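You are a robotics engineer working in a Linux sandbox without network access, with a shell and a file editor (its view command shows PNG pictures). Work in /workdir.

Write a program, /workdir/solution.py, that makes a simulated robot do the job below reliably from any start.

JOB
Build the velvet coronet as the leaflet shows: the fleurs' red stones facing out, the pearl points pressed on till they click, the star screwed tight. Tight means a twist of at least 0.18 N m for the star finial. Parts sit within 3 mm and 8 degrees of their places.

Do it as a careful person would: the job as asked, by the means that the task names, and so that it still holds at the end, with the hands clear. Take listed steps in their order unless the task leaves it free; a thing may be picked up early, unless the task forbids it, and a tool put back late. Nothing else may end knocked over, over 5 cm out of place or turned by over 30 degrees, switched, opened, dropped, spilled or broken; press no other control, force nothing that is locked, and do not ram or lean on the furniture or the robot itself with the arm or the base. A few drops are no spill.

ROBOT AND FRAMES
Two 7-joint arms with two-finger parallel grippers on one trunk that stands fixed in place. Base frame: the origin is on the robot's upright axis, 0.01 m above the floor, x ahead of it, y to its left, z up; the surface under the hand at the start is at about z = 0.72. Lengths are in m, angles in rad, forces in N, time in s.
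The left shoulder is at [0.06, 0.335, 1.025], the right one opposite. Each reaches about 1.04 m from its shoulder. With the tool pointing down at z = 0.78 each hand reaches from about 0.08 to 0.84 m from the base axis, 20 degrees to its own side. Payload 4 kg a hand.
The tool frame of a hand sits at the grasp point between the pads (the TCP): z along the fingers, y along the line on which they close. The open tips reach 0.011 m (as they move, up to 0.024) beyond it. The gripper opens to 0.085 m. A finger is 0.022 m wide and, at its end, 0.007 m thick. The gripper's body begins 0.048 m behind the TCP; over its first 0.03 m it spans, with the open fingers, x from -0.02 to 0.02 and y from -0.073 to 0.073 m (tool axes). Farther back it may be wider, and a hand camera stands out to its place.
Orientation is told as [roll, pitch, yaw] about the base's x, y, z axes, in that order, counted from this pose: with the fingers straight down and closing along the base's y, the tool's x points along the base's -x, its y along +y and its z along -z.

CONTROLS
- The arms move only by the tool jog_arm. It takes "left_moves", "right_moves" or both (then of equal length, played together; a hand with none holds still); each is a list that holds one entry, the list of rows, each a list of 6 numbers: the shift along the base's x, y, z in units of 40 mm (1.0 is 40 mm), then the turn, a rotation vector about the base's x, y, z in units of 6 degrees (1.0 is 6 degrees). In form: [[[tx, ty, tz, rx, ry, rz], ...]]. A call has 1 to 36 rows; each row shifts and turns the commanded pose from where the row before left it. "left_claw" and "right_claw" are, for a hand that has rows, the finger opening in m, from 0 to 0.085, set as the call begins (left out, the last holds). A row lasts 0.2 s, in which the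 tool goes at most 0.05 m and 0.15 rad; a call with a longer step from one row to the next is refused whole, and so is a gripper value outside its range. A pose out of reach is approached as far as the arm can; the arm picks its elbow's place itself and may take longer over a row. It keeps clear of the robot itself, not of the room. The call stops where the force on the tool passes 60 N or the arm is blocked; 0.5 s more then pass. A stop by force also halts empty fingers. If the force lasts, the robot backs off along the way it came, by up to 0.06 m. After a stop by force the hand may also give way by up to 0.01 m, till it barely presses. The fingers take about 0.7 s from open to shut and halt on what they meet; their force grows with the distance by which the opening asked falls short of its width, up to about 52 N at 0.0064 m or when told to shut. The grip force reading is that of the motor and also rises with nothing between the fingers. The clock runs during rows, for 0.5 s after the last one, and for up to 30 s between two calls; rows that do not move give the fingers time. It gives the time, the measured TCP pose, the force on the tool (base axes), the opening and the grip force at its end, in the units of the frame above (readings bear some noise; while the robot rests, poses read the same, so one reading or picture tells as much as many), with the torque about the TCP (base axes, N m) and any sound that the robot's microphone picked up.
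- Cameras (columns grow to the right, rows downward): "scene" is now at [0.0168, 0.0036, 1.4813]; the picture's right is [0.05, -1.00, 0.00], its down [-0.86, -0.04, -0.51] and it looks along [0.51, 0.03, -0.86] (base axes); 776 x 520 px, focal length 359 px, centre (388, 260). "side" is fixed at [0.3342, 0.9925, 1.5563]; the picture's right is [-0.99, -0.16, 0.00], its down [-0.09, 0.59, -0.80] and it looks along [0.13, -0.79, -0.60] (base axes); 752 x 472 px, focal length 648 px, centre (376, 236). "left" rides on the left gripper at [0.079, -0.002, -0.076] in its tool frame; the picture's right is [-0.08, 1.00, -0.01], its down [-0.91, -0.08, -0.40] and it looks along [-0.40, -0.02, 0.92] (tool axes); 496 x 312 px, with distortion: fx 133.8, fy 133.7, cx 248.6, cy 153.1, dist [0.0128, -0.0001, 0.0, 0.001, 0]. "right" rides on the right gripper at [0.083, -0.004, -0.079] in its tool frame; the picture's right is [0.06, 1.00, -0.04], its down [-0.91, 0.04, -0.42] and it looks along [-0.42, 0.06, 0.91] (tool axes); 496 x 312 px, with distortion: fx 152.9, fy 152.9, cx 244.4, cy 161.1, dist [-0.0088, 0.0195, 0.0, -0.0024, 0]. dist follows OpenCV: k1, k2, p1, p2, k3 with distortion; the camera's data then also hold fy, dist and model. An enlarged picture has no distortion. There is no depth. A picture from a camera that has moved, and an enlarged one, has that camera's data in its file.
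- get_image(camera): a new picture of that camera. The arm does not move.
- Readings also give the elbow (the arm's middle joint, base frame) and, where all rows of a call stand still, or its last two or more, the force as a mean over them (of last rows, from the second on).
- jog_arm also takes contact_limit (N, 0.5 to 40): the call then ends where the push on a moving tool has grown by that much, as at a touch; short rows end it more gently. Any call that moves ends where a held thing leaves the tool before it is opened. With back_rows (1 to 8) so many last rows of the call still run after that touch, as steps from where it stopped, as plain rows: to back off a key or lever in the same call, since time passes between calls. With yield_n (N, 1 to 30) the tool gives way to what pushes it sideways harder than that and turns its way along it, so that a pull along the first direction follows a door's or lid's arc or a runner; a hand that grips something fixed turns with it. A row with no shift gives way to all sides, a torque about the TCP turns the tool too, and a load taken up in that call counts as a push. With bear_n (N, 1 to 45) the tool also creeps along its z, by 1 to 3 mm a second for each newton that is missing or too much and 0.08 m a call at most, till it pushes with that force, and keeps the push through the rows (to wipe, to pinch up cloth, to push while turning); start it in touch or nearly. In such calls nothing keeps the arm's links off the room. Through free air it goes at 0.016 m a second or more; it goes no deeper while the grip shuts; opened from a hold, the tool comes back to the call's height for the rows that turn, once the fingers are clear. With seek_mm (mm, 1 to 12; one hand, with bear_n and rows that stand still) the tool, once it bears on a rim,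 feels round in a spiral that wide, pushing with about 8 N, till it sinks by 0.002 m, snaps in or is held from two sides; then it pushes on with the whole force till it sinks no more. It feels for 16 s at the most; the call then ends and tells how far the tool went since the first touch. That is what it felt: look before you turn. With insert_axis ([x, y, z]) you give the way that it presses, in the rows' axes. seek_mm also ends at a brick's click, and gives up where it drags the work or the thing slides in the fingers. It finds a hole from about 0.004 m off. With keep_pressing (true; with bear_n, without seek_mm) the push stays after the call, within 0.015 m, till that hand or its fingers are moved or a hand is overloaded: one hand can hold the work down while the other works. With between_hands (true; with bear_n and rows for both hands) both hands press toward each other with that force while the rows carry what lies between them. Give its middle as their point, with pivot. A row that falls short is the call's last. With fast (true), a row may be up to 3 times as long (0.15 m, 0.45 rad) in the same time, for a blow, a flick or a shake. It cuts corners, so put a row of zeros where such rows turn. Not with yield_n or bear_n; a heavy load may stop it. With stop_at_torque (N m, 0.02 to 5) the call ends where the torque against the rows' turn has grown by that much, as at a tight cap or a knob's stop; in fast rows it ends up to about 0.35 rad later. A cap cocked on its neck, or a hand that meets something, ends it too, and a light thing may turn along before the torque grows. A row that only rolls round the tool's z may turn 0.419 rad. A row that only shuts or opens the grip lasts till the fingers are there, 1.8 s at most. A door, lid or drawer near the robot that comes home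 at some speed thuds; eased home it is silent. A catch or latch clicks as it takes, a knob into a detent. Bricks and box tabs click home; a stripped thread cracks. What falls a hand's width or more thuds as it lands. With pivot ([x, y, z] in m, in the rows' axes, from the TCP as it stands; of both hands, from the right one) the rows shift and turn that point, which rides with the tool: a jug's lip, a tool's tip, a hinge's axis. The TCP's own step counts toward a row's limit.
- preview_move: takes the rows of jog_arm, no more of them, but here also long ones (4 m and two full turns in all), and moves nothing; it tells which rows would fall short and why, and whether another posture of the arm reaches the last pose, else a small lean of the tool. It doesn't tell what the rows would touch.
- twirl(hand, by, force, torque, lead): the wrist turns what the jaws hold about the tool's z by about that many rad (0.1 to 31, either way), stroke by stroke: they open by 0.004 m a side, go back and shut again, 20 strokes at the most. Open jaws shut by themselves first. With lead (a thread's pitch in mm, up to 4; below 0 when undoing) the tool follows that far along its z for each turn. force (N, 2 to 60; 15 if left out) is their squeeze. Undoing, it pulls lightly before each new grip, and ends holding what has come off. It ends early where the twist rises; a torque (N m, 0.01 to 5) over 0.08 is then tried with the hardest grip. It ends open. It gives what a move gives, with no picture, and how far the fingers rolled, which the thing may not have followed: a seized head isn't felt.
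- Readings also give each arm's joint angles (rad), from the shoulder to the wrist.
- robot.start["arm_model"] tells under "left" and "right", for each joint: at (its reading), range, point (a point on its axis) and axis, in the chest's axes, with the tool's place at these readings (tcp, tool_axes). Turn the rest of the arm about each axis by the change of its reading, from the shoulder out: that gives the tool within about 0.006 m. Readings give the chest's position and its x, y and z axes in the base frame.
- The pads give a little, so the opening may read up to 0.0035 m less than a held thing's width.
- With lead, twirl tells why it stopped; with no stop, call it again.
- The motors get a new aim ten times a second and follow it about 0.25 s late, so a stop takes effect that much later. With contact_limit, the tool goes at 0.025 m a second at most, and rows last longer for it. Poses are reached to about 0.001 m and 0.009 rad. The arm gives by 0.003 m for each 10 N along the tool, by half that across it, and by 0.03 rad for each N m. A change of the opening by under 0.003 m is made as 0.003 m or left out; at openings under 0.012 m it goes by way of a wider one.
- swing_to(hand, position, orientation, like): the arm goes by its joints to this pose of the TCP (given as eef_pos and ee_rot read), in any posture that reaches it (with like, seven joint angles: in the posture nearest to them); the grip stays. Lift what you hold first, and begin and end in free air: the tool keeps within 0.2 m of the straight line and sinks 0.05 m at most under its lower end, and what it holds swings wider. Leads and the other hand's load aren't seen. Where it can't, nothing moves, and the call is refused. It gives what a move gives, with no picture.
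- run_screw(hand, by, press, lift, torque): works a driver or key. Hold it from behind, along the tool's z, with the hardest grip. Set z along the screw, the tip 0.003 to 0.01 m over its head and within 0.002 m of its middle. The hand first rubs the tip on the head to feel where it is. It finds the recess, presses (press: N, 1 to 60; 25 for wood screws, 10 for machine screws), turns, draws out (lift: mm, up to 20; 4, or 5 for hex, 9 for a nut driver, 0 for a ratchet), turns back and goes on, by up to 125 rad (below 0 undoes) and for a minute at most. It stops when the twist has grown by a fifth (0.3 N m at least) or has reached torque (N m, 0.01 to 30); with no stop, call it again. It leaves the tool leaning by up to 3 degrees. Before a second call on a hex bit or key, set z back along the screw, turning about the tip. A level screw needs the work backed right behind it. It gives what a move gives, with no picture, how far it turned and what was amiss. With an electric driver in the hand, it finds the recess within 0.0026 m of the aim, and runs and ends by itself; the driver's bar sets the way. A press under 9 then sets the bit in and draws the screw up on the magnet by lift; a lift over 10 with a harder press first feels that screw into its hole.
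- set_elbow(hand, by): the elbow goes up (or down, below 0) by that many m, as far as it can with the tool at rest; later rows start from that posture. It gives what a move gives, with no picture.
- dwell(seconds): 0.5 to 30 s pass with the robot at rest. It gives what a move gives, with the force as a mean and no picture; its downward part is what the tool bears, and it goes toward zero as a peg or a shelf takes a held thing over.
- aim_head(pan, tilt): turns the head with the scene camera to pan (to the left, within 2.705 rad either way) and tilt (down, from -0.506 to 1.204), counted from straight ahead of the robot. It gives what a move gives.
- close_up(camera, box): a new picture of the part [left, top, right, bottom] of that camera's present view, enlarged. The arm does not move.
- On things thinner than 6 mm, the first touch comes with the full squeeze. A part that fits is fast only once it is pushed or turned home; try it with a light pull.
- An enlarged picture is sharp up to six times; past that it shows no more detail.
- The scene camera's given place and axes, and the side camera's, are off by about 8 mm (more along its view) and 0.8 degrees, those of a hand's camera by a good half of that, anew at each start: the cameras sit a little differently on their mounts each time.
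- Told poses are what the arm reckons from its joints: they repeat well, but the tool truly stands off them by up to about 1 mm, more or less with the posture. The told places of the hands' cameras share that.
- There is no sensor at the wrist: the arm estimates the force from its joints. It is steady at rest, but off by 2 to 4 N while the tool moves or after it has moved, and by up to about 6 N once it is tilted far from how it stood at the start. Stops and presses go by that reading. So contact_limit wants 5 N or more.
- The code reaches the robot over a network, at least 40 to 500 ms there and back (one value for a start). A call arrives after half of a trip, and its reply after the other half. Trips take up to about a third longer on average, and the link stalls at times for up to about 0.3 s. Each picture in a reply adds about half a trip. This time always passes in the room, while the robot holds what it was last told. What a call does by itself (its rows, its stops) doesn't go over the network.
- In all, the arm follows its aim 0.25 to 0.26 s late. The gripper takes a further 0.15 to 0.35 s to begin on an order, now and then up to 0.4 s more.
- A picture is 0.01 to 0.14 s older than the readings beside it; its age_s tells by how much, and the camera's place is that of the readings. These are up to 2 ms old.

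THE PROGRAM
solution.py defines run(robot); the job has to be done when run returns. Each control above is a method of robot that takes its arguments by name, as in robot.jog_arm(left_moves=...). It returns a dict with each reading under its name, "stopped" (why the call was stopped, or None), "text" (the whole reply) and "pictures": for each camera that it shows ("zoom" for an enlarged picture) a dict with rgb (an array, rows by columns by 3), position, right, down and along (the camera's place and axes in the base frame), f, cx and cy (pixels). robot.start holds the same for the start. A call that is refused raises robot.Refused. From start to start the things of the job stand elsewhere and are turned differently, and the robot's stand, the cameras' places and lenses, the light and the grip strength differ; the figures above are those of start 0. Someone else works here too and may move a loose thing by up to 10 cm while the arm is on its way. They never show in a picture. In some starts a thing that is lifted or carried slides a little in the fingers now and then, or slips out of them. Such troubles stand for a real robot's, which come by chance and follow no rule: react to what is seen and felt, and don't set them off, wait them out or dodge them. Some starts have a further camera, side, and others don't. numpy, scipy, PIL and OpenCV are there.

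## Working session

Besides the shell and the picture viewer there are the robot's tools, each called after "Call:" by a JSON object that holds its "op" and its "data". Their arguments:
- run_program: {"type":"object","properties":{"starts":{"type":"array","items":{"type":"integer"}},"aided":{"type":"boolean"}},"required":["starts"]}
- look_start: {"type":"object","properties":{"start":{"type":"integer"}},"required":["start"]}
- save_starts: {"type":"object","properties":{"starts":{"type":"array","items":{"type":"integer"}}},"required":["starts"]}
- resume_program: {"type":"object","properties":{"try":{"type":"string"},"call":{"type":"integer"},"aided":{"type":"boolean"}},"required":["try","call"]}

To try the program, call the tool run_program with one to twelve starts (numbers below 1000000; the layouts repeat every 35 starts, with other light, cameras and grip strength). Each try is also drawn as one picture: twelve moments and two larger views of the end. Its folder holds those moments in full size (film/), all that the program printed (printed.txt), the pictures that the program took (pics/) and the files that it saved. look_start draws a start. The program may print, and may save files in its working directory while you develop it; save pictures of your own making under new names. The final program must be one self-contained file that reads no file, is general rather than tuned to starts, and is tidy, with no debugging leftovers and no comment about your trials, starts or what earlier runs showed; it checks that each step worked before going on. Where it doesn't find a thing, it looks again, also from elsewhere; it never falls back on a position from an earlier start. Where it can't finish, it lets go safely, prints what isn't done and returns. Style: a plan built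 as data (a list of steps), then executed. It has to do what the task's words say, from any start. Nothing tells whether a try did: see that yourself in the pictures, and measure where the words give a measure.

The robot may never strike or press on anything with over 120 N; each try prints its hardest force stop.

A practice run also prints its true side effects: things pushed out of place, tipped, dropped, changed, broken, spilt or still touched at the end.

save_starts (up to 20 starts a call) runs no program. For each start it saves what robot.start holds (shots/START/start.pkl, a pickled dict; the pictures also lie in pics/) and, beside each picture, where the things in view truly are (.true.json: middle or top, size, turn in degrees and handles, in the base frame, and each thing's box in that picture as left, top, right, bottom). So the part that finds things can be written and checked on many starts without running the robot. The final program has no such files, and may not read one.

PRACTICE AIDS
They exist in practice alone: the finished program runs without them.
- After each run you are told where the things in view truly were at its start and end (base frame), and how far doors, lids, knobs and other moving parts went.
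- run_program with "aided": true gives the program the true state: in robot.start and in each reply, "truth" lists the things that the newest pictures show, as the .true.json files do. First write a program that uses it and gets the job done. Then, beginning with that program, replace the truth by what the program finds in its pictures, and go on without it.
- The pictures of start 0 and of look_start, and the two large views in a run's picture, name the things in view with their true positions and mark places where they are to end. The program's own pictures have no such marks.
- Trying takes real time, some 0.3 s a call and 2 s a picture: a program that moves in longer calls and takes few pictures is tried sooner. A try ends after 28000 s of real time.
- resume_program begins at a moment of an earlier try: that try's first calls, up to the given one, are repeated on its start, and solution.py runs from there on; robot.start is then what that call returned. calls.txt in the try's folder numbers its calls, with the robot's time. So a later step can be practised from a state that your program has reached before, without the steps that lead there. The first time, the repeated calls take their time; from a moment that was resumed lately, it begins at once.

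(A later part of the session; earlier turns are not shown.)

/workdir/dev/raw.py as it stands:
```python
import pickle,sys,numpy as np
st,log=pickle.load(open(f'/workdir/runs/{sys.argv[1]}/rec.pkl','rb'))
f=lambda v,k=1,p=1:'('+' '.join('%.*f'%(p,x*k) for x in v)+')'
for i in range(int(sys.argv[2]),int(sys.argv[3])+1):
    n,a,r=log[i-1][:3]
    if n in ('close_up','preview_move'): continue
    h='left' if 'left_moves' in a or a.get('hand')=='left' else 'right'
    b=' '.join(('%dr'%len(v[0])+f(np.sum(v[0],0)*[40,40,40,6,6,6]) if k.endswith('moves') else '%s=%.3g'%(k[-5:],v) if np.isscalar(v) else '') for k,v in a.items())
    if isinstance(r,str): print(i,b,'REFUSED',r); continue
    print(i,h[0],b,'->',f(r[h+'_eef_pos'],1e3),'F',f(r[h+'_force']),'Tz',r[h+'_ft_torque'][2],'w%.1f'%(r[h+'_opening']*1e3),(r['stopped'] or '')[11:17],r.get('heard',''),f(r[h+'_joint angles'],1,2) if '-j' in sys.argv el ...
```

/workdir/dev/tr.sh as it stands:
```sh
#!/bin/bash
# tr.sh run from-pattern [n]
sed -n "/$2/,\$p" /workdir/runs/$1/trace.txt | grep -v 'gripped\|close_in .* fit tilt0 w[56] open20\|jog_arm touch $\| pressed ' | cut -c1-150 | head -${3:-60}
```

Call:
{"op": "run_program", "data": {"starts": [3,4,6,8,0,1,5,10,11,12,13,14], "aided": true}}

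```text
start 3: the program ran to its end; ended at 1630 s after 779 calls; force stops 0; side effects: none; picture: runs/022_start3/film.png
truly, at the start (base frame, m): coronet band middle [0.45, 0.024, 0.815], turned -94.0 degrees; velvet dome middle [0.396, 0.24, 0.778], turned -94.0 degrees; silver arch middle [0.504, 0.232, 0.783], turned -94.0 degrees; gold arch middle [0.565, 0.227, 0.786], turned -94.0 degrees; gold fleur middle [0.348, -0.093, 0.771], turned 86.0 degrees; gold fleur middle [0.405, -0.117, 0.772], turned 86.0 degrees; gold fleur middle [0.473, -0.122, 0.772], turned 86.0 degrees; gold fleur middle [0.54, -0.128, 0.772], turned 86.0 degrees; gold collar middle [0.319, -0.233, 0.746], turned 33.0 degrees; blue orb middle [0.347, -0.318, 0.746], turned -141.0 degrees; pearl point middle [0.313, -0.142, 0.748], turned 25.0 degrees; pearl point middle [0.419, -0.28, 0.748], turned 176.0 degrees; pearl point middle [0.416, -0.322, 0.74], turned -24.0 degrees; pearl point middle [0.47, -0.332, 0.74], turned -137.0 degrees; star finial middle [0.541, -0.333, 0.739], turned 14.0 degrees; coronet board middle [0.45, 0.024, 0.745], turned -94.0 degrees
truly, at the end (base frame, m): coronet band middle [0.45, 0.024, 0.815], turned -93.0 degrees; velvet dome middle [0.45, 0.025, 0.797], turned -50.0 degrees; silver arch middle [0.45, 0.024, 0.802], turned -93.0 degrees; gold arch middle [0.45, 0.024, 0.805], turned -3.0 degrees; gold fleur middle [0.522, 0.021, 0.797], turned -3.0 degrees; gold fleur middle [0.454, 0.096, 0.797], turned 88.0 degrees; gold fleur middle [0.446, -0.047, 0.797], turned -93.0 degrees; gold fleur middle [0.379, 0.028, 0.797], turned 177.0 degrees; gold collar middle [0.45, 0.024, 0.849], turned 1.0 degrees; blue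 orb middle [0.451, 0.024, 0.867], turned -99.0 degrees; pearl point middle [0.398, -0.023, 0.8], turned 141.0 degrees; pearl point middle [0.403, 0.077, 0.8], turned -166.0 degrees; pearl point middle [0.497, -0.028, 0.8], turned 52.0 degrees; pearl point middle [0.502, 0.072, 0.8], turned 7.0 degrees; star finial middle [0.45, 0.024, 0.899], turned -112.0 degrees
The coronet is built.
real 2601 wait 2287 cpu 178 calls 779 pics 169

start 4: the program ran to its end; ended at 1150 s after 726 calls; force stops 0; side effects: none; picture: runs/022_start4/film.png
truly, at the start (base frame, m): coronet band middle [0.577, 0.05, 0.808], turned -76.0 degrees; velvet dome middle [0.452, 0.247, 0.769], turned -76.0 degrees; silver arch middle [0.562, 0.274, 0.774], turned -76.0 degrees; gold arch middle [0.624, 0.289, 0.777], turned -76.0 degrees; gold fleur middle [0.522, -0.135, 0.762], turned 112.0 degrees; gold fleur middle [0.579, -0.104, 0.763], turned 104.0 degrees; gold fleur middle [0.648, -0.087, 0.763], turned 104.0 degrees; gold fleur middle [0.716, -0.07, 0.763], turned 104.0 degrees; gold collar middle [0.563, -0.239, 0.736], turned -76.0 degrees; blue orb middle [0.602, -0.267, 0.745], turned -110.0 degrees; pearl point middle [0.53, -0.187, 0.748], turned -25.0 degrees; pearl point middle [0.538, -0.276, 0.738], turned 159.0 degrees; pearl point middle [0.507, -0.222, 0.738], turned -179.0 degrees; pearl point middle [0.745, -0.23, 0.738], turned -119.0 degrees; star finial middle [0.755, -0.275, 0.728], turned -62.0 degrees; coronet board middle [0.577, 0.05, 0.734], turned -76.0 degrees
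truly, at the end (base frame, m): coronet band middle [0.577, 0.05, 0.808], turned -77.0 degrees; velvet dome middle [0.576, 0.05, 0.789], turned -31.0 degrees; silver arch middle [0.576, 0.05, 0.794], turned 104.0 degrees; gold arch middle [0.577, 0.05, 0.797], turned 13.0 degrees; gold fleur middle [0.649, 0.068, 0.788], turned 14.0 degrees; gold fleur middle [0.559, 0.123, 0.788], turned 102.0 degrees; gold fleur middle [0.594, -0.022, 0.788], turned -76.0 degrees; gold fleur middle [0.504, 0.033, 0.788], turned -166.0 degrees; gold collar middle [0.577, 0.05, 0.844], turned -75.0 degrees; blue orb middle [0.577, 0.05, 0.862], turned -98.0 degrees; pearl point middle [0.64, 0.012, 0.792], turned 137.0 degrees; pearl point middle [0.514, 0.089, 0.792], turned 23.0 degrees; pearl point middle [0.615, 0.113, 0.792], turned -13.0 degrees; pearl point middle [0.538, -0.013, 0.792], turned -171.0 degrees; star finial middle [0.577, 0.05, 0.895], turned -47.0 degrees
The coronet is built.
real 2201 wait 1949 cpu 138 calls 726 pics 158

start 6: the program ran to its end; ended at 1023 s after 679 calls; force stops 0; side effects: none; picture: runs/022_start6/film.png
truly, at the start (base frame, m): coronet band middle [0.674, 0.041, 0.807], turned -79.0 degrees; velvet dome middle [0.561, 0.245, 0.768], turned -79.0 degrees; silver arch middle [0.672, 0.266, 0.773], turned -79.0 degrees; gold arch middle [0.735, 0.278, 0.776], turned -79.0 degrees; gold fleur middle [0.602, -0.114, 0.761], turned 103.0 degrees; gold fleur middle [0.667, -0.114, 0.762], turned 101.0 degrees; gold fleur middle [0.737, -0.101, 0.762], turned 101.0 degrees; gold fleur middle [0.807, -0.088, 0.762], turned 101.0 degrees; gold collar middle [0.686, -0.295, 0.731], turned 8.0 degrees; blue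 orb middle [0.726, -0.232, 0.744], turned -79.0 degrees; pearl point middle [0.589, -0.221, 0.737], turned -134.0 degrees; pearl point middle [0.634, -0.253, 0.737], turned -87.0 degrees; pearl point middle [0.609, -0.287, 0.737], turned 134.0 degrees; pearl point middle [0.832, -0.284, 0.728], turned -152.0 degrees; star finial middle [0.889, -0.262, 0.727], turned -10.0 degrees; coronet board middle [0.674, 0.041, 0.733], turned -79.0 degrees
truly, at the end (base frame, m): coronet band middle [0.677, 0.041, 0.807], turned -79.0 degrees; velvet dome middle [0.678, 0.042, 0.788], turned -179.0 degrees; silver arch middle [0.678, 0.042, 0.793], turned 101.0 degrees; gold arch middle [0.678, 0.042, 0.796], turned 11.0 degrees; gold fleur middle [0.692, -0.033, 0.787], turned -79.0 degrees; gold fleur middle [0.752, 0.055, 0.787], turned 11.0 degrees; gold fleur middle [0.603, 0.027, 0.787], turned -169.0 degrees; gold fleur middle [0.663, 0.116, 0.787], turned 101.0 degrees; gold collar middle [0.678, 0.042, 0.843], turned 102.0 degrees; blue orb middle [0.678, 0.041, 0.862], turned -97.0 degrees; pearl point middle [0.616, 0.083, 0.791], turned 20.0 degrees; pearl point middle [0.719, 0.103, 0.791], turned -171.0 degrees; pearl point middle [0.739, 0.0, 0.791], turned 127.0 degrees; pearl point middle [0.636, -0.02, 0.791], turned -55.0 degrees; star finial middle [0.677, 0.041, 0.902], turned 47.0 degrees
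Stopped: the left hand has no free way.
Not done: the star.
real 1705 wait 1387 cpu 165 calls 679 pics 185

start 8: the program ran to its end; ended at 1557 s after 888 calls; force stops 0; side effects: none; picture: runs/022_start8/film.png
truly, at the start (base frame, m): coronet band middle [0.479, 0.057, 0.808], turned -76.0 degrees; velvet dome middle [0.353, 0.253, 0.769], turned -76.0 degrees; silver arch middle [0.463, 0.281, 0.774], turned -76.0 degrees; gold arch middle [0.525, 0.297, 0.777], turned -76.0 degrees; gold fleur middle [0.406, -0.102, 0.762], turned 90.0 degrees; gold fleur middle [0.481, -0.098, 0.763], turned 104.0 degrees; gold fleur middle [0.55, -0.08, 0.763], turned 104.0 degrees; gold fleur middle [0.618, -0.063, 0.763], turned 104.0 degrees; gold collar middle [0.439, -0.218, 0.736], turned -32.0 degrees; blue orb middle [0.547, -0.212, 0.745], turned -76.0 degrees; pearl point middle [0.506, -0.284, 0.729], turned 29.0 degrees; pearl point middle [0.54, -0.252, 0.738], turned 27.0 degrees; pearl point middle [0.454, -0.297, 0.729], turned 178.0 degrees; pearl point middle [0.706, -0.254, 0.729], turned 106.0 degrees; star finial middle [0.595, -0.266, 0.728], turned 167.0 degrees; coronet board middle [0.479, 0.057, 0.734], turned -76.0 degrees
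truly, at the end (base frame, m): coronet band middle [0.479, 0.058, 0.808], turned -76.0 degrees; velvet dome middle [0.479, 0.057, 0.789], turned 52.0 degrees; silver arch middle [0.479, 0.058, 0.794], turned 105.0 degrees; gold arch middle [0.479, 0.058, 0.797], turned 14.0 degrees; gold fleur middle [0.406, 0.039, 0.788], turned -166.0 degrees; gold fleur middle [0.46, 0.13, 0.788], turned 104.0 degrees; gold fleur middle [0.552, 0.076, 0.788], turned 15.0 degrees; gold fleur middle [0.497, -0.015, 0.788], turned -76.0 degrees; gold collar middle [0.479, 0.058, 0.844], turned -3.0 degrees; blue orb middle [0.479, 0.058, 0.862], turned -24.0 degrees; pearl point middle [0.516, 0.121, 0.791], turned 177.0 degrees; pearl point middle [0.542, 0.02, 0.791], turned 4.0 degrees; pearl point middle [0.415, 0.095, 0.791], turned -89.0 degrees; pearl point middle [0.441, -0.006, 0.791], turned 50.0 degrees; star finial middle [0.479, 0.058, 0.895], turned 70.0 degrees
The coronet is built.
real 2512 wait 2163 cpu 203 calls 888 pics 190

start 0: the program ran to its end; ended at 1320 s after 749 calls; force stops 0; side effects: none; picture: runs/022_start0/film.png
truly, at the start (base frame, m): coronet band middle [0.476, 0.056, 0.803], turned -101.0 degrees; velvet dome middle [0.447, 0.278, 0.765], turned -101.0 degrees; silver arch middle [0.554, 0.257, 0.77], turned -101.0 degrees; gold arch middle [0.614, 0.245, 0.773], turned -101.0 degrees; gold fleur middle [0.348, -0.066, 0.759], turned 82.0 degrees; gold fleur middle [0.415, -0.08, 0.759], turned 79.0 degrees; gold fleur middle [0.481, -0.093, 0.759], turned 79.0 degrees; gold fleur middle [0.548, -0.106, 0.759], turned 79.0 degrees; gold collar middle [0.296, -0.234, 0.73], turned 133.0 degrees; blue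 orb middle [0.425, -0.205, 0.742], turned -101.0 degrees; pearl point middle [0.347, -0.111, 0.735], turned 94.0 degrees; pearl point middle [0.403, -0.137, 0.745], turned -101.0 degrees; pearl point middle [0.421, -0.256, 0.732], turned -102.0 degrees; pearl point middle [0.537, -0.163, 0.745], turned -101.0 degrees; star finial middle [0.47, -0.327, 0.726], turned -119.0 degrees; coronet board middle [0.476, 0.056, 0.732], turned -101.0 degrees
truly, at the end (base frame, m): coronet band middle [0.48, 0.059, 0.803], turned -104.0 degrees; velvet dome middle [0.48, 0.059, 0.784], turned 100.0 degrees; silver arch middle [0.48, 0.059, 0.789], turned -103.0 degrees; gold arch middle [0.48, 0.059, 0.792], turned 167.0 degrees; gold fleur middle [0.55, 0.042, 0.784], turned -13.0 degrees; gold fleur middle [0.463, -0.011, 0.784], turned -104.0 degrees; gold fleur middle [0.496, 0.13, 0.784], turned 77.0 degrees; gold fleur middle [0.41, 0.076, 0.784], turned 167.0 degrees; gold collar middle [0.48, 0.06, 0.837], turned 93.0 degrees; blue orb middle [0.48, 0.059, 0.855], turned -113.0 degrees; pearl point middle [0.443, 0.12, 0.787], turned 105.0 degrees; pearl point middle [0.54, 0.096, 0.787], turned 153.0 degrees; pearl point middle [0.419, 0.022, 0.787], turned -165.0 degrees; pearl point middle [0.517, -0.001, 0.787], turned 67.0 degrees; star finial middle [0.48, 0.059, 0.887], turned 82.0 degrees
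truly, parts that move: teal mailer left outer wall turns from 90 (shut) to 0 (open) degrees: -0 at the start, -0 to -0 on the way, -0 at the end; teal mailer left inner wall turns from 90 (shut) to 0 (open) degrees: -0 at the start, -0 to -0 on the way, -0 at the end; teal mailer left front ear turns from 90 (shut) to 0 (open) degrees: -0 at the start, -0 to -0 on the way, -0 at the end
The coronet is built.
real 2362 wait 1900 cpu 301 calls 749 pics 183

start 1: the program ran to its end; ended at 1322 s after 750 calls; force stops 0; side effects: none; picture: runs/022_start1/film.png
truly, at the start (base frame, m): coronet band middle [0.554, 0.046, 0.814], turned -80.0 degrees; velvet dome middle [0.448, 0.243, 0.777], turned -80.0 degrees; silver arch middle [0.555, 0.262, 0.782], turned -80.0 degrees; gold arch middle [0.615, 0.272, 0.785], turned -80.0 degrees; gold fleur middle [0.472, -0.094, 0.77], turned 92.0 degrees; gold fleur middle [0.545, -0.103, 0.771], turned 100.0 degrees; gold fleur middle [0.612, -0.091, 0.771], turned 100.0 degrees; gold fleur middle [0.679, -0.08, 0.771], turned 100.0 degrees; gold collar middle [0.492, -0.201, 0.745], turned -161.0 degrees; blue orb middle [0.662, -0.279, 0.745], turned 12.0 degrees; pearl point middle [0.48, -0.304, 0.739], turned 14.0 degrees; pearl point middle [0.444, -0.195, 0.744], turned -152.0 degrees; pearl point middle [0.622, -0.149, 0.757], turned -80.0 degrees; pearl point middle [0.607, -0.291, 0.739], turned -169.0 degrees; star finial middle [0.726, -0.248, 0.742], turned -166.0 degrees; coronet board middle [0.554, 0.046, 0.744], turned -80.0 degrees
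truly, at the end (base frame, m): coronet band middle [0.553, 0.045, 0.814], turned -81.0 degrees; velvet dome middle [0.553, 0.045, 0.796], turned 179.0 degrees; silver arch middle [0.553, 0.045, 0.801], turned 99.0 degrees; gold arch middle [0.553, 0.045, 0.804], turned 9.0 degrees; gold fleur middle [0.565, -0.027, 0.796], turned -81.0 degrees; gold fleur middle [0.482, 0.033, 0.796], turned -171.0 degrees; gold fleur middle [0.624, 0.056, 0.796], turned 10.0 degrees; gold fleur middle [0.541, 0.117, 0.796], turned 98.0 degrees; gold collar middle [0.553, 0.045, 0.849], turned 61.0 degrees; blue orb middle [0.553, 0.045, 0.867], turned 87.0 degrees; pearl point middle [0.511, -0.012, 0.799], turned -30.0 degrees; pearl point middle [0.495, 0.087, 0.799], turned -62.0 degrees; pearl point middle [0.61, 0.003, 0.799], turned -94.0 degrees; pearl point middle [0.594, 0.102, 0.799], turned 11.0 degrees; star finial middle [0.553, 0.045, 0.899], turned 89.0 degrees
The coronet is built.
real 2335 wait 2031 cpu 152 calls 750 pics 173

start 5: the program ran to its end; ended at 1468 s after 740 calls; force stops 0; side effects: none; picture: runs/022_start5/film.png
truly, at the start (base frame, m): coronet band middle [0.535, 0.011, 0.813], turned -95.0 degrees; velvet dome middle [0.479, 0.239, 0.774], turned -95.0 degrees; silver arch middle [0.592, 0.23, 0.779], turned -95.0 degrees; gold arch middle [0.603, 0.319, 0.782], turned 174.0 degrees; gold fleur middle [0.416, -0.132, 0.768], turned 85.0 degrees; gold fleur middle [0.488, -0.138, 0.768], turned 85.0 degrees; gold fleur middle [0.559, -0.143, 0.768], turned 85.0 degrees; gold fleur middle [0.63, -0.149, 0.768], turned 85.0 degrees; gold collar middle [0.477, -0.301, 0.74], turned -94.0 degrees; blue orb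 middle [0.391, -0.265, 0.749], turned 62.0 degrees; pearl point middle [0.434, -0.292, 0.742], turned 20.0 degrees; pearl point middle [0.393, -0.18, 0.742], turned 39.0 degrees; pearl point middle [0.538, -0.346, 0.733], turned 71.0 degrees; pearl point middle [0.647, -0.303, 0.742], turned 147.0 degrees; star finial middle [0.601, -0.302, 0.742], turned 129.0 degrees; coronet board middle [0.535, 0.011, 0.739], turned -95.0 degrees
truly, at the end (base frame, m): coronet band middle [0.536, 0.01, 0.813], turned -94.0 degrees; velvet dome middle [0.536, 0.01, 0.794], turned -50.0 degrees; silver arch middle [0.537, 0.01, 0.799], turned 85.0 degrees; gold arch middle [0.536, 0.009, 0.802], turned 176.0 degrees; gold fleur middle [0.53, -0.066, 0.793], turned -95.0 degrees; gold fleur middle [0.461, 0.016, 0.793], turned 176.0 degrees; gold fleur middle [0.542, 0.085, 0.793], turned 85.0 degrees; gold fleur middle [0.612, 0.004, 0.793], turned -5.0 degrees; gold collar middle [0.536, 0.009, 0.849], turned -88.0 degrees; blue orb middle [0.536, 0.009, 0.868], turned 179.0 degrees; pearl point middle [0.488, 0.066, 0.797], turned 105.0 degrees; pearl point middle [0.593, 0.058, 0.797], turned 57.0 degrees; pearl point middle [0.48, -0.038, 0.797], turned 114.0 degrees; pearl point middle [0.585, -0.047, 0.797], turned 88.0 degrees; star finial middle [0.536, 0.01, 0.901], turned 162.0 degrees
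The coronet is built.
real 2531 wait 2270 cpu 134 calls 740 pics 157

start 10: the program ran to its end; ended at 1245 s after 760 calls; force stops 0; side effects: none; picture: runs/022_start10/film.png
truly, at the start (base frame, m): coronet band middle [0.453, 0.159, 0.805], turned -77.0 degrees; velvet dome middle [0.335, 0.35, 0.768], turned -77.0 degrees; silver arch middle [0.441, 0.375, 0.772], turned -77.0 degrees; gold arch middle [0.502, 0.39, 0.775], turned -77.0 degrees; gold fleur middle [0.377, 0.018, 0.76], turned 96.0 degrees; gold fleur middle [0.454, 0.009, 0.761], turned 103.0 degrees; gold fleur middle [0.52, 0.025, 0.761], turned 103.0 degrees; gold fleur middle [0.587, 0.04, 0.761], turned 103.0 degrees; gold collar middle [0.413, -0.197, 0.727], turned 163.0 degrees; blue orb middle [0.596, -0.151, 0.735], turned -128.0 degrees; pearl point middle [0.482, -0.181, 0.729], turned 29.0 degrees; pearl point middle [0.532, -0.174, 0.729], turned -128.0 degrees; pearl point middle [0.534, -0.032, 0.747], turned -77.0 degrees; pearl point middle [0.6, -0.017, 0.747], turned -77.0 degrees; star finial middle [0.672, -0.098, 0.73], turned -174.0 degrees; coronet board middle [0.453, 0.159, 0.734], turned -77.0 degrees
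truly, at the end (base frame, m): coronet band middle [0.454, 0.16, 0.805], turned -77.0 degrees; velvet dome middle [0.455, 0.16, 0.787], turned -12.0 degrees; silver arch middle [0.455, 0.161, 0.791], turned -77.0 degrees; gold arch middle [0.455, 0.16, 0.794], turned 12.0 degrees; gold fleur middle [0.439, 0.231, 0.786], turned 103.0 degrees; gold fleur middle [0.525, 0.177, 0.786], turned 13.0 degrees; gold fleur middle [0.384, 0.144, 0.786], turned -167.0 degrees; gold fleur middle [0.471, 0.09, 0.786], turned -77.0 degrees; gold collar middle [0.454, 0.161, 0.84], turned -111.0 degrees; blue orb middle [0.454, 0.16, 0.858], turned 137.0 degrees; pearl point middle [0.416, 0.1, 0.789], turned -112.0 degrees; pearl point middle [0.394, 0.198, 0.789], turned 52.0 degrees; pearl point middle [0.492, 0.221, 0.789], turned 71.0 degrees; pearl point middle [0.515, 0.122, 0.789], turned 43.0 degrees; star finial middle [0.454, 0.16, 0.89], turned 47.0 degrees; coronet board middle [0.453, 0.159, 0.734], turned -77.0 degrees
The coronet is built.
real 2185 wait 1868 cpu 162 calls 760 pics 183

start 11: the program ran to its end; ended at 1356 s after 720 calls; force stops 0; side effects: none; picture: runs/022_start11/film.png
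truly, at the start (base frame, m): coronet band middle [0.553, 0.008, 0.823], turned -97.0 degrees; velvet dome middle [0.507, 0.241, 0.784], turned -97.0 degrees; silver arch middle [0.621, 0.226, 0.788], turned -97.0 degrees; gold arch middle [0.724, 0.304, 0.787], turned 24.0 degrees; gold fleur middle [0.431, -0.144, 0.776], turned 94.0 degrees; gold fleur middle [0.498, -0.139, 0.777], turned 83.0 degrees; gold fleur middle [0.569, -0.148, 0.777], turned 83.0 degrees; gold fleur middle [0.641, -0.157, 0.777], turned 83.0 degrees; gold collar middle [0.493, -0.301, 0.75], turned 92.0 degrees; blue orb middle [0.518, -0.271, 0.759], turned -97.0 degrees; pearl point middle [0.387, -0.296, 0.752], turned -77.0 degrees; pearl point middle [0.433, -0.284, 0.752], turned 14.0 degrees; pearl point middle [0.408, -0.25, 0.752], turned 125.0 degrees; pearl point middle [0.633, -0.218, 0.762], turned -97.0 degrees; star finial middle [0.665, -0.318, 0.747], turned -46.0 degrees; coronet board middle [0.553, 0.008, 0.748], turned -97.0 degrees
truly, at the end (base frame, m): coronet band middle [0.555, 0.008, 0.823], turned -99.0 degrees; velvet dome middle [0.555, 0.008, 0.804], turned 83.0 degrees; silver arch middle [0.555, 0.009, 0.809], turned 81.0 degrees; gold arch middle [0.555, 0.008, 0.812], turned -9.0 degrees; gold fleur middle [0.543, -0.067, 0.803], turned -99.0 degrees; gold fleur middle [0.63, -0.004, 0.803], turned -9.0 degrees; gold fleur middle [0.48, 0.02, 0.803], turned 171.0 degrees; gold fleur middle [0.567, 0.084, 0.803], turned 81.0 degrees; gold collar middle [0.555, 0.008, 0.859], turned 9.0 degrees; blue orb middle [0.555, 0.008, 0.878], turned -66.0 degrees; pearl point middle [0.494, -0.036, 0.806], turned 96.0 degrees; pearl point middle [0.511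, 0.069, 0.806], turned -8.0 degrees; pearl point middle [0.615, 0.053, 0.806], turned -107.0 degrees; pearl point middle [0.599, -0.052, 0.806], turned -105.0 degrees; star finial middle [0.555, 0.008, 0.912], turned 14.0 degrees
The coronet is built.
real 2335 wait 2019 cpu 152 calls 720 pics 160

start 12: the program ran to its end; ended at 1586 s after 867 calls; force stops 0; side effects: none; picture: runs/022_start12/film.png
truly, at the start (base frame, m): coronet band middle [0.64, 0.056, 0.82], turned -127.0 degrees; velvet dome middle [0.709, 0.266, 0.783], turned -127.0 degrees; silver arch middle [0.795, 0.202, 0.787], turned -127.0 degrees; gold arch middle [0.844, 0.166, 0.79], turned -127.0 degrees; gold fleur middle [0.468, -0.011, 0.776], turned 48.0 degrees; gold fleur middle [0.528, -0.039, 0.777], turned 53.0 degrees; gold fleur middle [0.582, -0.079, 0.777], turned 53.0 degrees; gold fleur middle [0.635, -0.119, 0.777], turned 53.0 degrees; gold collar middle [0.374, -0.108, 0.751], turned 99.0 degrees; blue orb middle [0.499, -0.258, 0.751], turned 76.0 degrees; pearl point middle [0.479, -0.193, 0.753], turned -160.0 degrees; pearl point middle [0.385, -0.177, 0.745], turned -73.0 degrees; pearl point middle [0.365, -0.15, 0.745], turned -92.0 degrees; pearl point middle [0.42, -0.231, 0.745], turned 42.0 degrees; star finial middle [0.515, -0.299, 0.744], turned -127.0 degrees; coronet board middle [0.64, 0.056, 0.75], turned -127.0 degrees
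truly, at the end (base frame, m): coronet band middle [0.633, 0.114, 0.82], turned -128.0 degrees; velvet dome middle [0.634, 0.113, 0.801], turned -125.0 degrees; silver arch middle [0.634, 0.114, 0.806], turned -128.0 degrees; gold arch middle [0.634, 0.114, 0.809], turned 142.0 degrees; gold fleur middle [0.69, 0.07, 0.801], turned -39.0 degrees; gold fleur middle [0.59, 0.058, 0.801], turned -128.0 degrees; gold fleur middle [0.677, 0.17, 0.801], turned 53.0 degrees; gold fleur middle [0.577, 0.157, 0.801], turned 143.0 degrees; gold collar middle [0.633, 0.113, 0.854], turned 65.0 degrees; blue orb middle [0.633, 0.113, 0.871], turned -80.0 degrees; pearl point middle [0.703, 0.122, 0.804], turned 66.0 degrees; pearl point middle [0.625, 0.183, 0.804], turned 22.0 degrees; pearl point middle [0.564, 0.105, 0.804], turned 71.0 degrees; pearl point middle [0.642, 0.044, 0.804], turned -153.0 degrees; star finial middle [0.633, 0.114, 0.903], turned -56.0 degrees
The coronet is built.
real 2465 wait 2170 cpu 184 calls 867 pics 200

start 13: the program ran to its end; ended at 1217 s after 738 calls; force stops 0; side effects: none; picture: runs/022_start13/film.png
truly, at the start (base frame, m): coronet band middle [0.623, 0.02, 0.822], turned -101.0 degrees; velvet dome middle [0.593, 0.242, 0.785], turned -101.0 degrees; silver arch middle [0.7, 0.222, 0.789], turned -101.0 degrees; gold arch middle [0.817, 0.27, 0.788], turned 177.0 degrees; gold fleur middle [0.5, -0.115, 0.778], turned 73.0 degrees; gold fleur middle [0.563, -0.115, 0.779], turned 79.0 degrees; gold fleur middle [0.629, -0.128, 0.779], turned 79.0 degrees; gold fleur middle [0.696, -0.141, 0.779], turned 79.0 degrees; gold collar middle [0.494, -0.226, 0.753], turned -101.0 degrees; blue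 orb middle [0.573, -0.272, 0.761], turned -52.0 degrees; pearl point middle [0.494, -0.148, 0.754], turned 138.0 degrees; pearl point middle [0.456, -0.206, 0.754], turned -83.0 degrees; pearl point middle [0.618, -0.185, 0.765], turned -101.0 degrees; pearl point middle [0.607, -0.339, 0.746], turned -8.0 degrees; star finial middle [0.72, -0.313, 0.745], turned -130.0 degrees; coronet board middle [0.623, 0.02, 0.751], turned -101.0 degrees
truly, at the end (base frame, m): coronet band middle [0.623, 0.022, 0.822], turned -102.0 degrees; velvet dome middle [0.622, 0.022, 0.803], turned 81.0 degrees; silver arch middle [0.623, 0.022, 0.808], turned -102.0 degrees; gold arch middle [0.623, 0.022, 0.811], turned 168.0 degrees; gold fleur middle [0.608, -0.049, 0.803], turned -102.0 degrees; gold fleur middle [0.553, 0.037, 0.803], turned 168.0 degrees; gold fleur middle [0.693, 0.007, 0.803], turned -12.0 degrees; gold fleur middle [0.638, 0.092, 0.803], turned 77.0 degrees; gold collar middle [0.623, 0.022, 0.856], turned 27.0 degrees; blue orb middle [0.623, 0.021, 0.874], turned 104.0 degrees; pearl point middle [0.682, 0.06, 0.806], turned 71.0 degrees; pearl point middle [0.563, -0.017, 0.806], turned 144.0 degrees; pearl point middle [0.661, -0.038, 0.806], turned 52.0 degrees; pearl point middle [0.585, 0.081, 0.806], turned -65.0 degrees; star finial middle [0.623, 0.022, 0.906], turned 63.0 degrees
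The coronet is built.
real 2200 wait 1865 cpu 163 calls 738 pics 167

start 14: the program ran to its end; ended at 1339 s after 770 calls; force stops 1, the hardest at 60 N; side effects: none; picture: runs/022_start14/film.png
truly, at the start (base frame, m): coronet band middle [0.466, 0.047, 0.821], turned -79.0 degrees; velvet dome middle [0.357, 0.242, 0.784], turned -79.0 degrees; silver arch middle [0.464, 0.262, 0.789], turned -79.0 degrees; gold arch middle [0.524, 0.274, 0.792], turned -79.0 degrees; gold fleur middle [0.394, -0.114, 0.778], turned 101.0 degrees; gold fleur middle [0.46, -0.101, 0.778], turned 101.0 degrees; gold fleur middle [0.527, -0.089, 0.778], turned 101.0 degrees; gold fleur middle [0.593, -0.076, 0.778], turned 101.0 degrees; gold collar middle [0.406, -0.315, 0.744], turned -96.0 degrees; blue orb middle [0.525, -0.292, 0.752], turned 11.0 degrees; pearl point middle [0.606, -0.262, 0.746], turned 23.0 degrees; pearl point middle [0.559, -0.242, 0.754], turned 114.0 degrees; pearl point middle [0.538, -0.146, 0.764], turned -79.0 degrees; pearl point middle [0.57, -0.289, 0.746], turned 53.0 degrees; star finial middle [0.674, -0.266, 0.745], turned 85.0 degrees; coronet board middle [0.466, 0.047, 0.751], turned -79.0 degrees
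truly, at the end (base frame, m): coronet band middle [0.467, 0.045, 0.821], turned -79.0 degrees; velvet dome middle [0.468, 0.045, 0.803], turned 115.0 degrees; silver arch middle [0.468, 0.045, 0.808], turned -79.0 degrees; gold arch middle [0.467, 0.045, 0.811], turned -168.0 degrees; gold fleur middle [0.482, -0.025, 0.803], turned -79.0 degrees; gold fleur middle [0.454, 0.116, 0.803], turned 101.0 degrees; gold fleur middle [0.397, 0.031, 0.803], turned -169.0 degrees; gold fleur middle [0.538, 0.059, 0.803], turned 11.0 degrees; gold collar middle [0.467, 0.046, 0.856], turned -120.0 degrees; blue orb middle [0.467, 0.046, 0.874], turned 52.0 degrees; pearl point middle [0.428, -0.013, 0.806], turned 8.0 degrees; pearl point middle [0.507, 0.104, 0.806], turned -70.0 degrees; pearl point middle [0.526, 0.006, 0.806], turned 104.0 degrees; pearl point middle [0.409, 0.085, 0.806], turned 34.0 degrees; star finial middle [0.467, 0.045, 0.911], turned -166.0 degrees
Stopped: the right hand has no free way.
Not done: the star.
real 1942 wait 1579 cpu 227 calls 770 pics 244
```

```bash
cd /workdir && dev/tr.sh 022_start6 'STEP the star' 36; echo; dev/tr.sh 022_start14 'STEP the star' 50
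```

```text
[596] STEP the star clock 904.00
[604]  inspect star (335.6 156.1 -2.8) 0.42 e(-0.4 0.4 -0.3) t100/100
[607]  confirm (1.0 0.4 -0.8 -0.2 0.4 -0.2) 0.46 low -1.13 e(0.6 0.7 -1.1) t100/100
[607]  close_in right shift tilt50 w35 open49 cost 13.2
[610]  laying NONE
[610]  laying right shift tilt50 w35 open49 cost 9.2 (240.0 -90.0 7.4)
[622]  inspect star (241.9 -91.1 8.2) 0.33 e(0.6 0.6 1.7) t99/100
[625]  confirm (-0.2 0.2 -0.1 0.5 -0.9 -0.1) 0.46 low 1.75 e(0.4 0.8 1.6) t100/100
[625]  close_in right pass tilt12 w20 open34 cost 5.8
[628]  hand_over (220.0 -70.0 90.0)
[634]  confirm (0.2 -0.1 -0.4 0.3 -1.0 2.0) 0.52 low 69.24 e(-0.6 -1.8 -1.2) t45/44
[634]  close_in left fit tilt47 w6 open20 cost 1.9
[648]  aim (0.6 -0.1 -0.5 -0.0 -0.2 -0.1) band (0.2 -0.5 0.3) e(0.3 -0.9 1.1) t0/0 part e(0.2 -0.9 -0.7) t0/0
[648]  insert left fit tilt15 w6 open20 cost 0.5
[650]  inserted (0.8 -0.1 2.4 -0.3 -0.2 -0.1) F (-0.1 0.2 0.5)
[653]   ! jog_arm   left hand out of reach, approached as far as the arm can: row 8 (row 8: joint 4 at its end (1 is at the shoulder); short by 0.002 
[653]  twist 64.80 did 53.92 z 146.67 yaw 126.12 T -0.04 F (5.2 0.0 9.5) w 6.00 j7 1.93
[656]   ! jog_arm   left hand out of reach, approached as far as the arm can: row 2 (row 2: joint 4 at its end (1 is at the shoulder); short by 0.003 
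[656] TROUBLE the left hand has not reached its goal
[656] STEP the star clock 1000.00
[658]  inplace True 0.48 (0.2 -0.0 2.8 -0.1 0.1 0.4) e(-0.7 -0.9 -3.3) t0/0
[658] TROUBLE the left hand has no free way
[658] STEP the star clock 1000.00
[660]  inplace True 0.46 (0.1 -0.1 2.9 0.3 0.2 0.6) e(-0.7 -0.9 -3.3) t0/0
[660] TROUBLE the left hand has no free way
[660] STEP the star clock 1000.00
[662]  inplace True 0.46 (0.1 -0.1 2.9 0.2 0.2 0.7) e(-0.7 -0.9 -3.3) t0/0
[662] TROUBLE the left hand has no free way
[662] STEP the star clock 1000.00
[664]  inplace True 0.48 (0.1 -0.1 2.8 0.1 0.1 0.4) e(-0.7 -0.9 -3.3) t0/0
[664] TROUBLE the left hand has no free way
[664] STEP the star clock 1000.00
[666]  inplace True 0.46 (0.2 -0.1 2.9 0.2 0.3 0.7) e(-0.7 -0.9 -3.3) t0/0
[666] TROUBLE the left hand has no free way
[666] STEP the star clock 1000.00
[668]  inplace True 0.47 (0.1 -0.1 2.9 0.2 0.3 0.7) e(-0.7 -0.9 -3.3) t0/0

[577] STEP the star clock 1052.50
[585]  inspect star (345.7 143.8 -2.3) 0.50 e(-0.9 -0.1 -0.4) t101/100
[588]  confirm (0.3 -0.0 0.0 -0.6 -1.3 0.6) 0.60 low 0.06 e(-0.6 -0.1 -0.3) t99/100
[588]  close_in right shift tilt21 w38 open52 cost 12.0
[591]   ! jog_arm the force on the tool passed its limit at 60 N (the readings are from  
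[591] TROUBLE the part has slipped out of the fingers
[591] STEP the star clock 1080.90
[599] survey st:356,162
[605]  inspect star (354.9 160.5 -2.0) 0.52 e(-0.8 0.0 -0.1) t100/100
[608]  confirm (0.2 0.1 -0.1 0.2 -0.2 -0.2) 0.53 low 0.30 e(-0.6 0.1 -0.2) t100/100
[608]  close_in right shift tilt20 w34 open48 cost 11.5
[610] TROUBLE the right hand has not reached its goal
[610] STEP the star clock 1120.60
[616]  inspect star  0.00 LOST
[616] TROUBLE the star is not where it seemed to be
[616] STEP the star clock 1134.40
[624] survey st:386,75
[630]  inspect star  0.00 LOST
[630] TROUBLE the star is not where it seemed to be
[630] STEP the star clock 1154.40
[638] survey st:386,75
[644]  inspect star  0.00 LOST
[644] TROUBLE the star is not where it seemed to be
[644] STEP the star clock 1173.30
[652] survey st:MISS
[654]   ! jog_arm the held thing left the tool thud
[654] TROUBLE the right hand has no free way
[666] survey st:264,-9
[666] survey st:264,-9
[672]  inspect star (258.9 -6.6 12.3) 0.30 e(1.0 -0.1 -1.8) t1/72
[675]  confirm (0.2 -0.8 0.4 -7.1 -4.3 -2.4) 0.17 low -6.58 e(1.2 -0.9 -1.5) t8/72
[675]  close_in right fit tilt8 w5 open19 cost 0.4
[678] TROUBLE the right hand has not reached its goal
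[678] STEP the star clock 1220.20
[686]  inspect star (260.8 -6.0 11.7) 0.31 e(2.0 0.1 -2.4) t1/72
[689]  confirm (0.1 -0.1 -0.1 1.4 -0.8 0.3) 0.31 low -7.12 e(2.2 0.1 -2.6) t2/72
[689]  close_in left fit tilt2 w5 open19 cost 1.4
[693] TROUBLE the fingers have not got hold of the part
[693] STEP the star clock 1247.50
[699]  inspect star (262.9 -17.7 21.6) 0.26 e(-8.2 -4.1 7.5) t15/72
[704]  confirm (1.4 0.3 -1.4 -2.7 10.2 -0.0) 0.23 low 0.41 e(-6.7 -3.7 6.1) t26/72
[704]  close_in right fit tilt26 w5 open19 cost 0.5
[715]  aim (9.8 -0.0 2.7 1.3 -46.3 -1.1) band (0.8 -0.6 -0.1) e(0.4 -1.0 1.3) t0/0 part e(0.3 0.3 -0.5) t46/46
[725]  aim (-0.2 0.0 -0.1 0.1 -0.6 0.7) band (-0.4 0.1 -0.1) e(0.1 -0.8 1.3) t0/0 part e(0.5 -0.0 -0.4) t1/0
[725]  insert right fit tilt47 w5 open19 cost 1.6
[727]  inserted (0.7 0.2 1.0 -0.1 -0.1 -0.1) F (2.5 -3.4 1.2)
[729]  twist 85.94 did 85.89 z 144.78 yaw 94.10 T 0.07 F (2.3 0.3 5.4) w 5.50 j7 0.78
[733]   ! preview_move   right hand would fall short: row 15 (row 15: joint 7 at its end (1 is at the shoulder); short by 0.002 m and 0.105 rad; anoth
[734]   ! preview_move   right hand would fall short: row 15 (row 15: joint 7 at its end (1 is at the shoulder); short by 0.002 m and 0.105 rad; anoth
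[735]   ! preview_move   right hand would fall short: row 9 (row 9: joint 6 at its end (1 is at the shoulder); short by 0.001 m and 0.087 rad; another
```

```bash
cd /workdir && for d in runs/022_*; do echo "== $d: $(grep -c hand_over $d/trace.txt) handovers, $(grep -c laying $d/trace.txt) lay"; grep "TROUBLE\|inplace False\|passed\|blocked\|60 N" $d/trace.txt | cut -c1-110 | awk '{n=$1; $1=""; if($0!=p) printf "%s%s; ", n,$0; p=$0}'; echo; done
```

```text
== runs/022_start0: 4 handovers, 1 lay
[292] TROUBLE the right hand has not reached its goal; [439] TROUBLE the part has slipped out of the fingers; 
== runs/022_start1: 4 handovers, 1 lay
[59] TROUBLE the left hand has no free way; [450] TROUBLE the collar is no longer where it was; [456] TROUBLE the collar is not where it seemed to be; 
== runs/022_start10: 3 handovers, 2 lay
[339] TROUBLE the right hand has no free way; [501] TROUBLE the star is not where it seemed to be; [742] inplace False 0.33 (0.0 0.9 1.0 8.1 -6.3 -0.4) e(0.3 -0.9 -0.2) t0/0; 
== runs/022_start11: 4 handovers, 1 lay
[488] TROUBLE the right hand has no free way; 
== runs/022_start12: 6 handovers, 2 lay
[50] TROUBLE the band has moved; [398] TROUBLE the pearl point at 315 degrees has not gone in; [592] TROUBLE the part has slipped out of the fingers; 
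== runs/022_start13: 4 handovers, 0 lay
[518] TROUBLE the orb has not gone in; 
== runs/022_start14: 4 handovers, 1 lay
[257] TROUBLE the part has slipped out of the fingers; [279] TROUBLE the fingers have not got hold of the part; [397] TROUBLE the dome is no longer where it was; [403] TROUBLE the dome is not where it seemed to be; [425] TROUBLE the part has slipped out of the fingers; [591] ! jog_arm the force on the tool passed its limit at 60 N (the readings are from; [591] TROUBLE the part has slipped out of the fingers; [610] TROUBLE the right hand has not reached its goal; [616] TROUBLE the star is not where it seemed to be; [654] TROUBLE the right hand has no free way; [678] TROUBLE the right hand has not reached its goal; [693] TROUBLE the fingers have not got hold of the part; [742] TROUBLE the right hand has no free way; 
== runs/022_start3: 5 handovers, 1 lay
[318] TROUBLE the fingers have not got hold of the part; [402] TROUBLE the dome is no longer where it was; 
== runs/022_start4: 4 handovers, 1 lay

== runs/022_start5: 5 handovers, 0 lay

== runs/022_start6: 5 handovers, 2 lay
[94] TROUBLE the part has slipped out of the fingers; [233] ! jog_arm the arm was blocked (hand on something outside); [248] ! jog_arm the arm was blocked snap; [656] TROUBLE the left hand has not reached its goal; [658] TROUBLE the left hand has no free way; [675] TROUBLE the left hand has not reached its goal; 
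== runs/022_start8: 5 handovers, 4 lay
[376] TROUBLE the right hand has not reached its goal; [388] TROUBLE the fingers have not got hold of the part; [412] TROUBLE the right hand has not reached its goal; [579] TROUBLE the part has slipped out of the fingers; 
```

```bash
cd /workdir && python3 dev/raw.py 022_start14 586 592 | cut -c1-260; python3 dev/raw.py 022_start14 607 611 | cut -c1-260;  for x in "0 292" "8 376" "8 388" "8 412" "3 318" "14 279"; do set -- $x; echo "== $1"; grep -B3 "^\[$2\] TROUBLE" runs/022_start$1/trace.txt | cut -c1-130; python3 dev/raw.py 022_start$1 $(($2-3)) $(($2)) | cut -c1-220; done
```

```text
587 r 31r(78.8 -56.7 -36.9 -19.8 31.1 176.4) _claw=0.052 -> (673.5 -253.4 801.7) F (-2.0 0.7 0.5) Tz 0.15 w52.1   
589 r 9r(-0.5 -13.3 -37.3 -0.6 -1.2 0.6) limit=10 -> (672.6 -266.6 765.2) F (-1.3 1.0 0.0) Tz 0.07 w52.1   
590 r 3r(0.0 0.0 0.0 0.0 0.0 0.0) _claw=0 -> (672.5 -266.7 765.5) F (-1.5 1.0 1.1) Tz 0.07 w37.7   
591 r 4r(0.0 0.0 30.0 0.0 0.0 0.0) -> (672.9 -264.8 778.6) F (-3.5 1.0 -0.8) Tz 0.09 w0.0 row 3   
607 r 34r(117.3 63.2 -16.7 -33.5 6.3 165.0) _claw=0.0481 -> (677.6 -254.5 802.9) F (-1.5 0.4 -1.0) Tz 0.03 w48.5   
609 r 9r(6.9 -11.5 -37.6 0.2 -0.3 -0.2) limit=10 -> (684.9 -265.9 766.1) F (-1.3 1.4 -0.1) Tz 0.05 w48.5   
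610 r 3r(0.0 0.0 0.0 0.0 0.0 0.0) _claw=0 -> (687.0 -263.1 775.3) F (0.4 1.2 9.0) Tz -0.08 w17.5   
== 0
[285]  inspect pearl point (316.2 5.7 3.7) 0.63 e(1.0 0.3 -0.5) t67/69
[290]  confirm (-0.9 -0.4 -1.1 4.1 17.6 6.7) 0.45 low -0.75 e(0.1 -0.1 -1.6) t67/69
[290]  close_in right pass tilt29 w12 open20 cost 5.9
[292] TROUBLE the right hand has not reached its goal
289 r 13r(48.0 141.4 -292.6 10.5 6.3 21.1) _claw=0.0198 -> (428.0 -278.7 786.3) F (1.9 1.2 -1.3) Tz 0.03 w20.3   
291 r 10r(0.7 5.3 -42.5 4.2 17.6 6.8) limit=10 -> (431.9 -273.2 748.7) F (1.3 0.4 6.4) Tz 0.02 w20.3   
292 r 3r(0.0 0.0 0.0 0.0 0.0 0.0) _claw=0.0198 -> (432.0 -273.2 748.6) F (1.4 0.3 6.4) Tz 0.03 w20.3   
== 8
[371]  inspect pearl point (356.9 144.1 -0.0) 0.20 e(-0.8 0.4 1.4) t97/88
[374]  confirm (0.3 -0.6 -2.3 -7.6 8.9 -4.6) 0.54 low -0.48 e(-0.4 -0.3 -0.9) t87/88
[374]  close_in right shift tilt25 w35 open49 cost 11.2
[376] TROUBLE the right hand has not reached its goal
373 r 35r(69.9 139.4 -5.8 -60.2 7.4 111.4) _claw=0.0493 -> (693.0 -231.0 785.3) F (-0.7 0.0 -0.4) Tz 0.05 w49.2   
375 r 10r(10.8 -9.7 -40.8 -7.5 8.9 -4.6) limit=10 -> (705.8 -239.1 749.7) F (-1.2 2.3 4.6) Tz 0.07 w49.6   
376 r 3r(0.0 0.0 0.0 0.0 0.0 0.0) _claw=0.0493 -> (705.9 -239.1 749.5) F (-0.8 1.9 4.8) Tz 0.06 w49.6   
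== 8
[382]  inspect pearl point (356.5 144.1 0.1) 0.19 e(-0.8 0.7 1.5) t98/88
[385]  confirm (0.3 -0.6 -2.1 -3.1 9.9 -4.3) 0.55 low -0.09 e(-0.5 0.0 -0.6) t87/88
[385]  close_in right shift tilt21 w35 open49 cost 11.2
[388] TROUBLE the fingers have not got hold of the part
386 r 10r(11.0 -11.0 -39.6 -3.0 9.8 -4.3) limit=10 -> (704.7 -240.9 749.3) F (-1.0 0.8 6.0) Tz 0.09 w49.6   
387 r 3r(0.0 0.0 0.0 0.0 0.0 0.0) _claw=0.0493 -> (704.8 -240.9 749.2) F (-0.9 0.5 5.6) Tz 0.07 w49.6   
388 r 4r(0.6 14.0 37.5 0.0 0.0 0.0) -> (703.8 -228.8 782.7) F (-0.2 -0.7 -0.9) Tz -0.02 w49.2   
== 8
[409]  close_in right shift tilt29 w35 open49 cost 11.2
[410]   ! jog_arm touch 
[412]   ! jog_arm   right hand out of reach, approached as far as the arm can: row 3 (row 3: joint 4 at its end (1 is at the shoul
[412] TROUBLE the right hand has not reached its goal
410 r 10r(3.6 -12.3 -41.1 -7.8 8.4 -4.3) limit=10 -> (711.0 -242.3 749.1) F (-0.1 0.7 1.1) Tz -0.13 w49.2 row 10  
411 r 3r(0.0 0.0 0.0 0.0 0.0 0.0) _claw=0.0492 -> (710.0 -240.8 749.2) F (0.5 -0.2 2.0) Tz -0.11 w49.2   
412 r 4r(6.0 18.0 35.2 0.0 0.0 0.0) -> (710.7 -232.1 765.8) F (0.2 0.7 -1.7) Tz -0.15 w49.2   
== 3
[315]  confirm (0.1 0.1 -0.3 -1.7 -1.0 0.2) 0.61 low 0.65 e(-0.2 0.6 -0.0) t90/88
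[315]  close_in left pass tilt15 w12 open16 cost 9.3
[316]   ! jog_arm touch 
[318] TROUBLE the fingers have not got hold of the part
316 l 9r(8.4 5.1 -38.9 -1.7 -1.1 0.3) limit=10 -> (318.7 -139.3 777.7) F (-0.4 0.2 1.9) Tz 0.0 w15.7 row 9   
317 l 3r(0.0 0.0 0.0 0.0 0.0 0.0) _claw=0.0157 -> (317.7 -138.8 777.7) F (-0.4 0.1 0.9) Tz -0.03 w15.7   
318 l 4r(-9.6 -3.2 38.7 0.0 0.0 0.0) -> (308.6 -141.8 816.9) F (-0.9 0.8 0.8) Tz -0.05 w15.7   
== 14
[271]  inspect pearl point (262.9 18.0 7.0) 0.68 e(-0.1 -0.3 -0.1) t89/88
[276]  confirm (0.3 -0.0 -0.5 -4.8 1.7 -0.6) 0.66 low -0.16 e(0.2 -0.4 -0.6) t89/88
[276]  close_in left pass tilt25 w12 open20 cost 10.7
[279] TROUBLE the fingers have not got hold of the part
277 l 9r(-2.1 -11.3 -38.6 -4.8 1.7 -0.6) limit=10 -> (523.3 -195.0 775.7) F (-3.0 1.7 7.1) Tz 0.17 w20.4   
278 l 3r(0.0 0.0 0.0 0.0 0.0 0.0) _claw=0.0197 -> (523.3 -195.0 775.7) F (-3.1 1.8 7.1) Tz 0.18 w20.4   
279 l 4r(4.7 16.3 36.2 0.0 0.0 0.0) -> (527.0 -178.5 808.7) F (0.3 1.3 0.8) Tz 0.11 w19.9   
```

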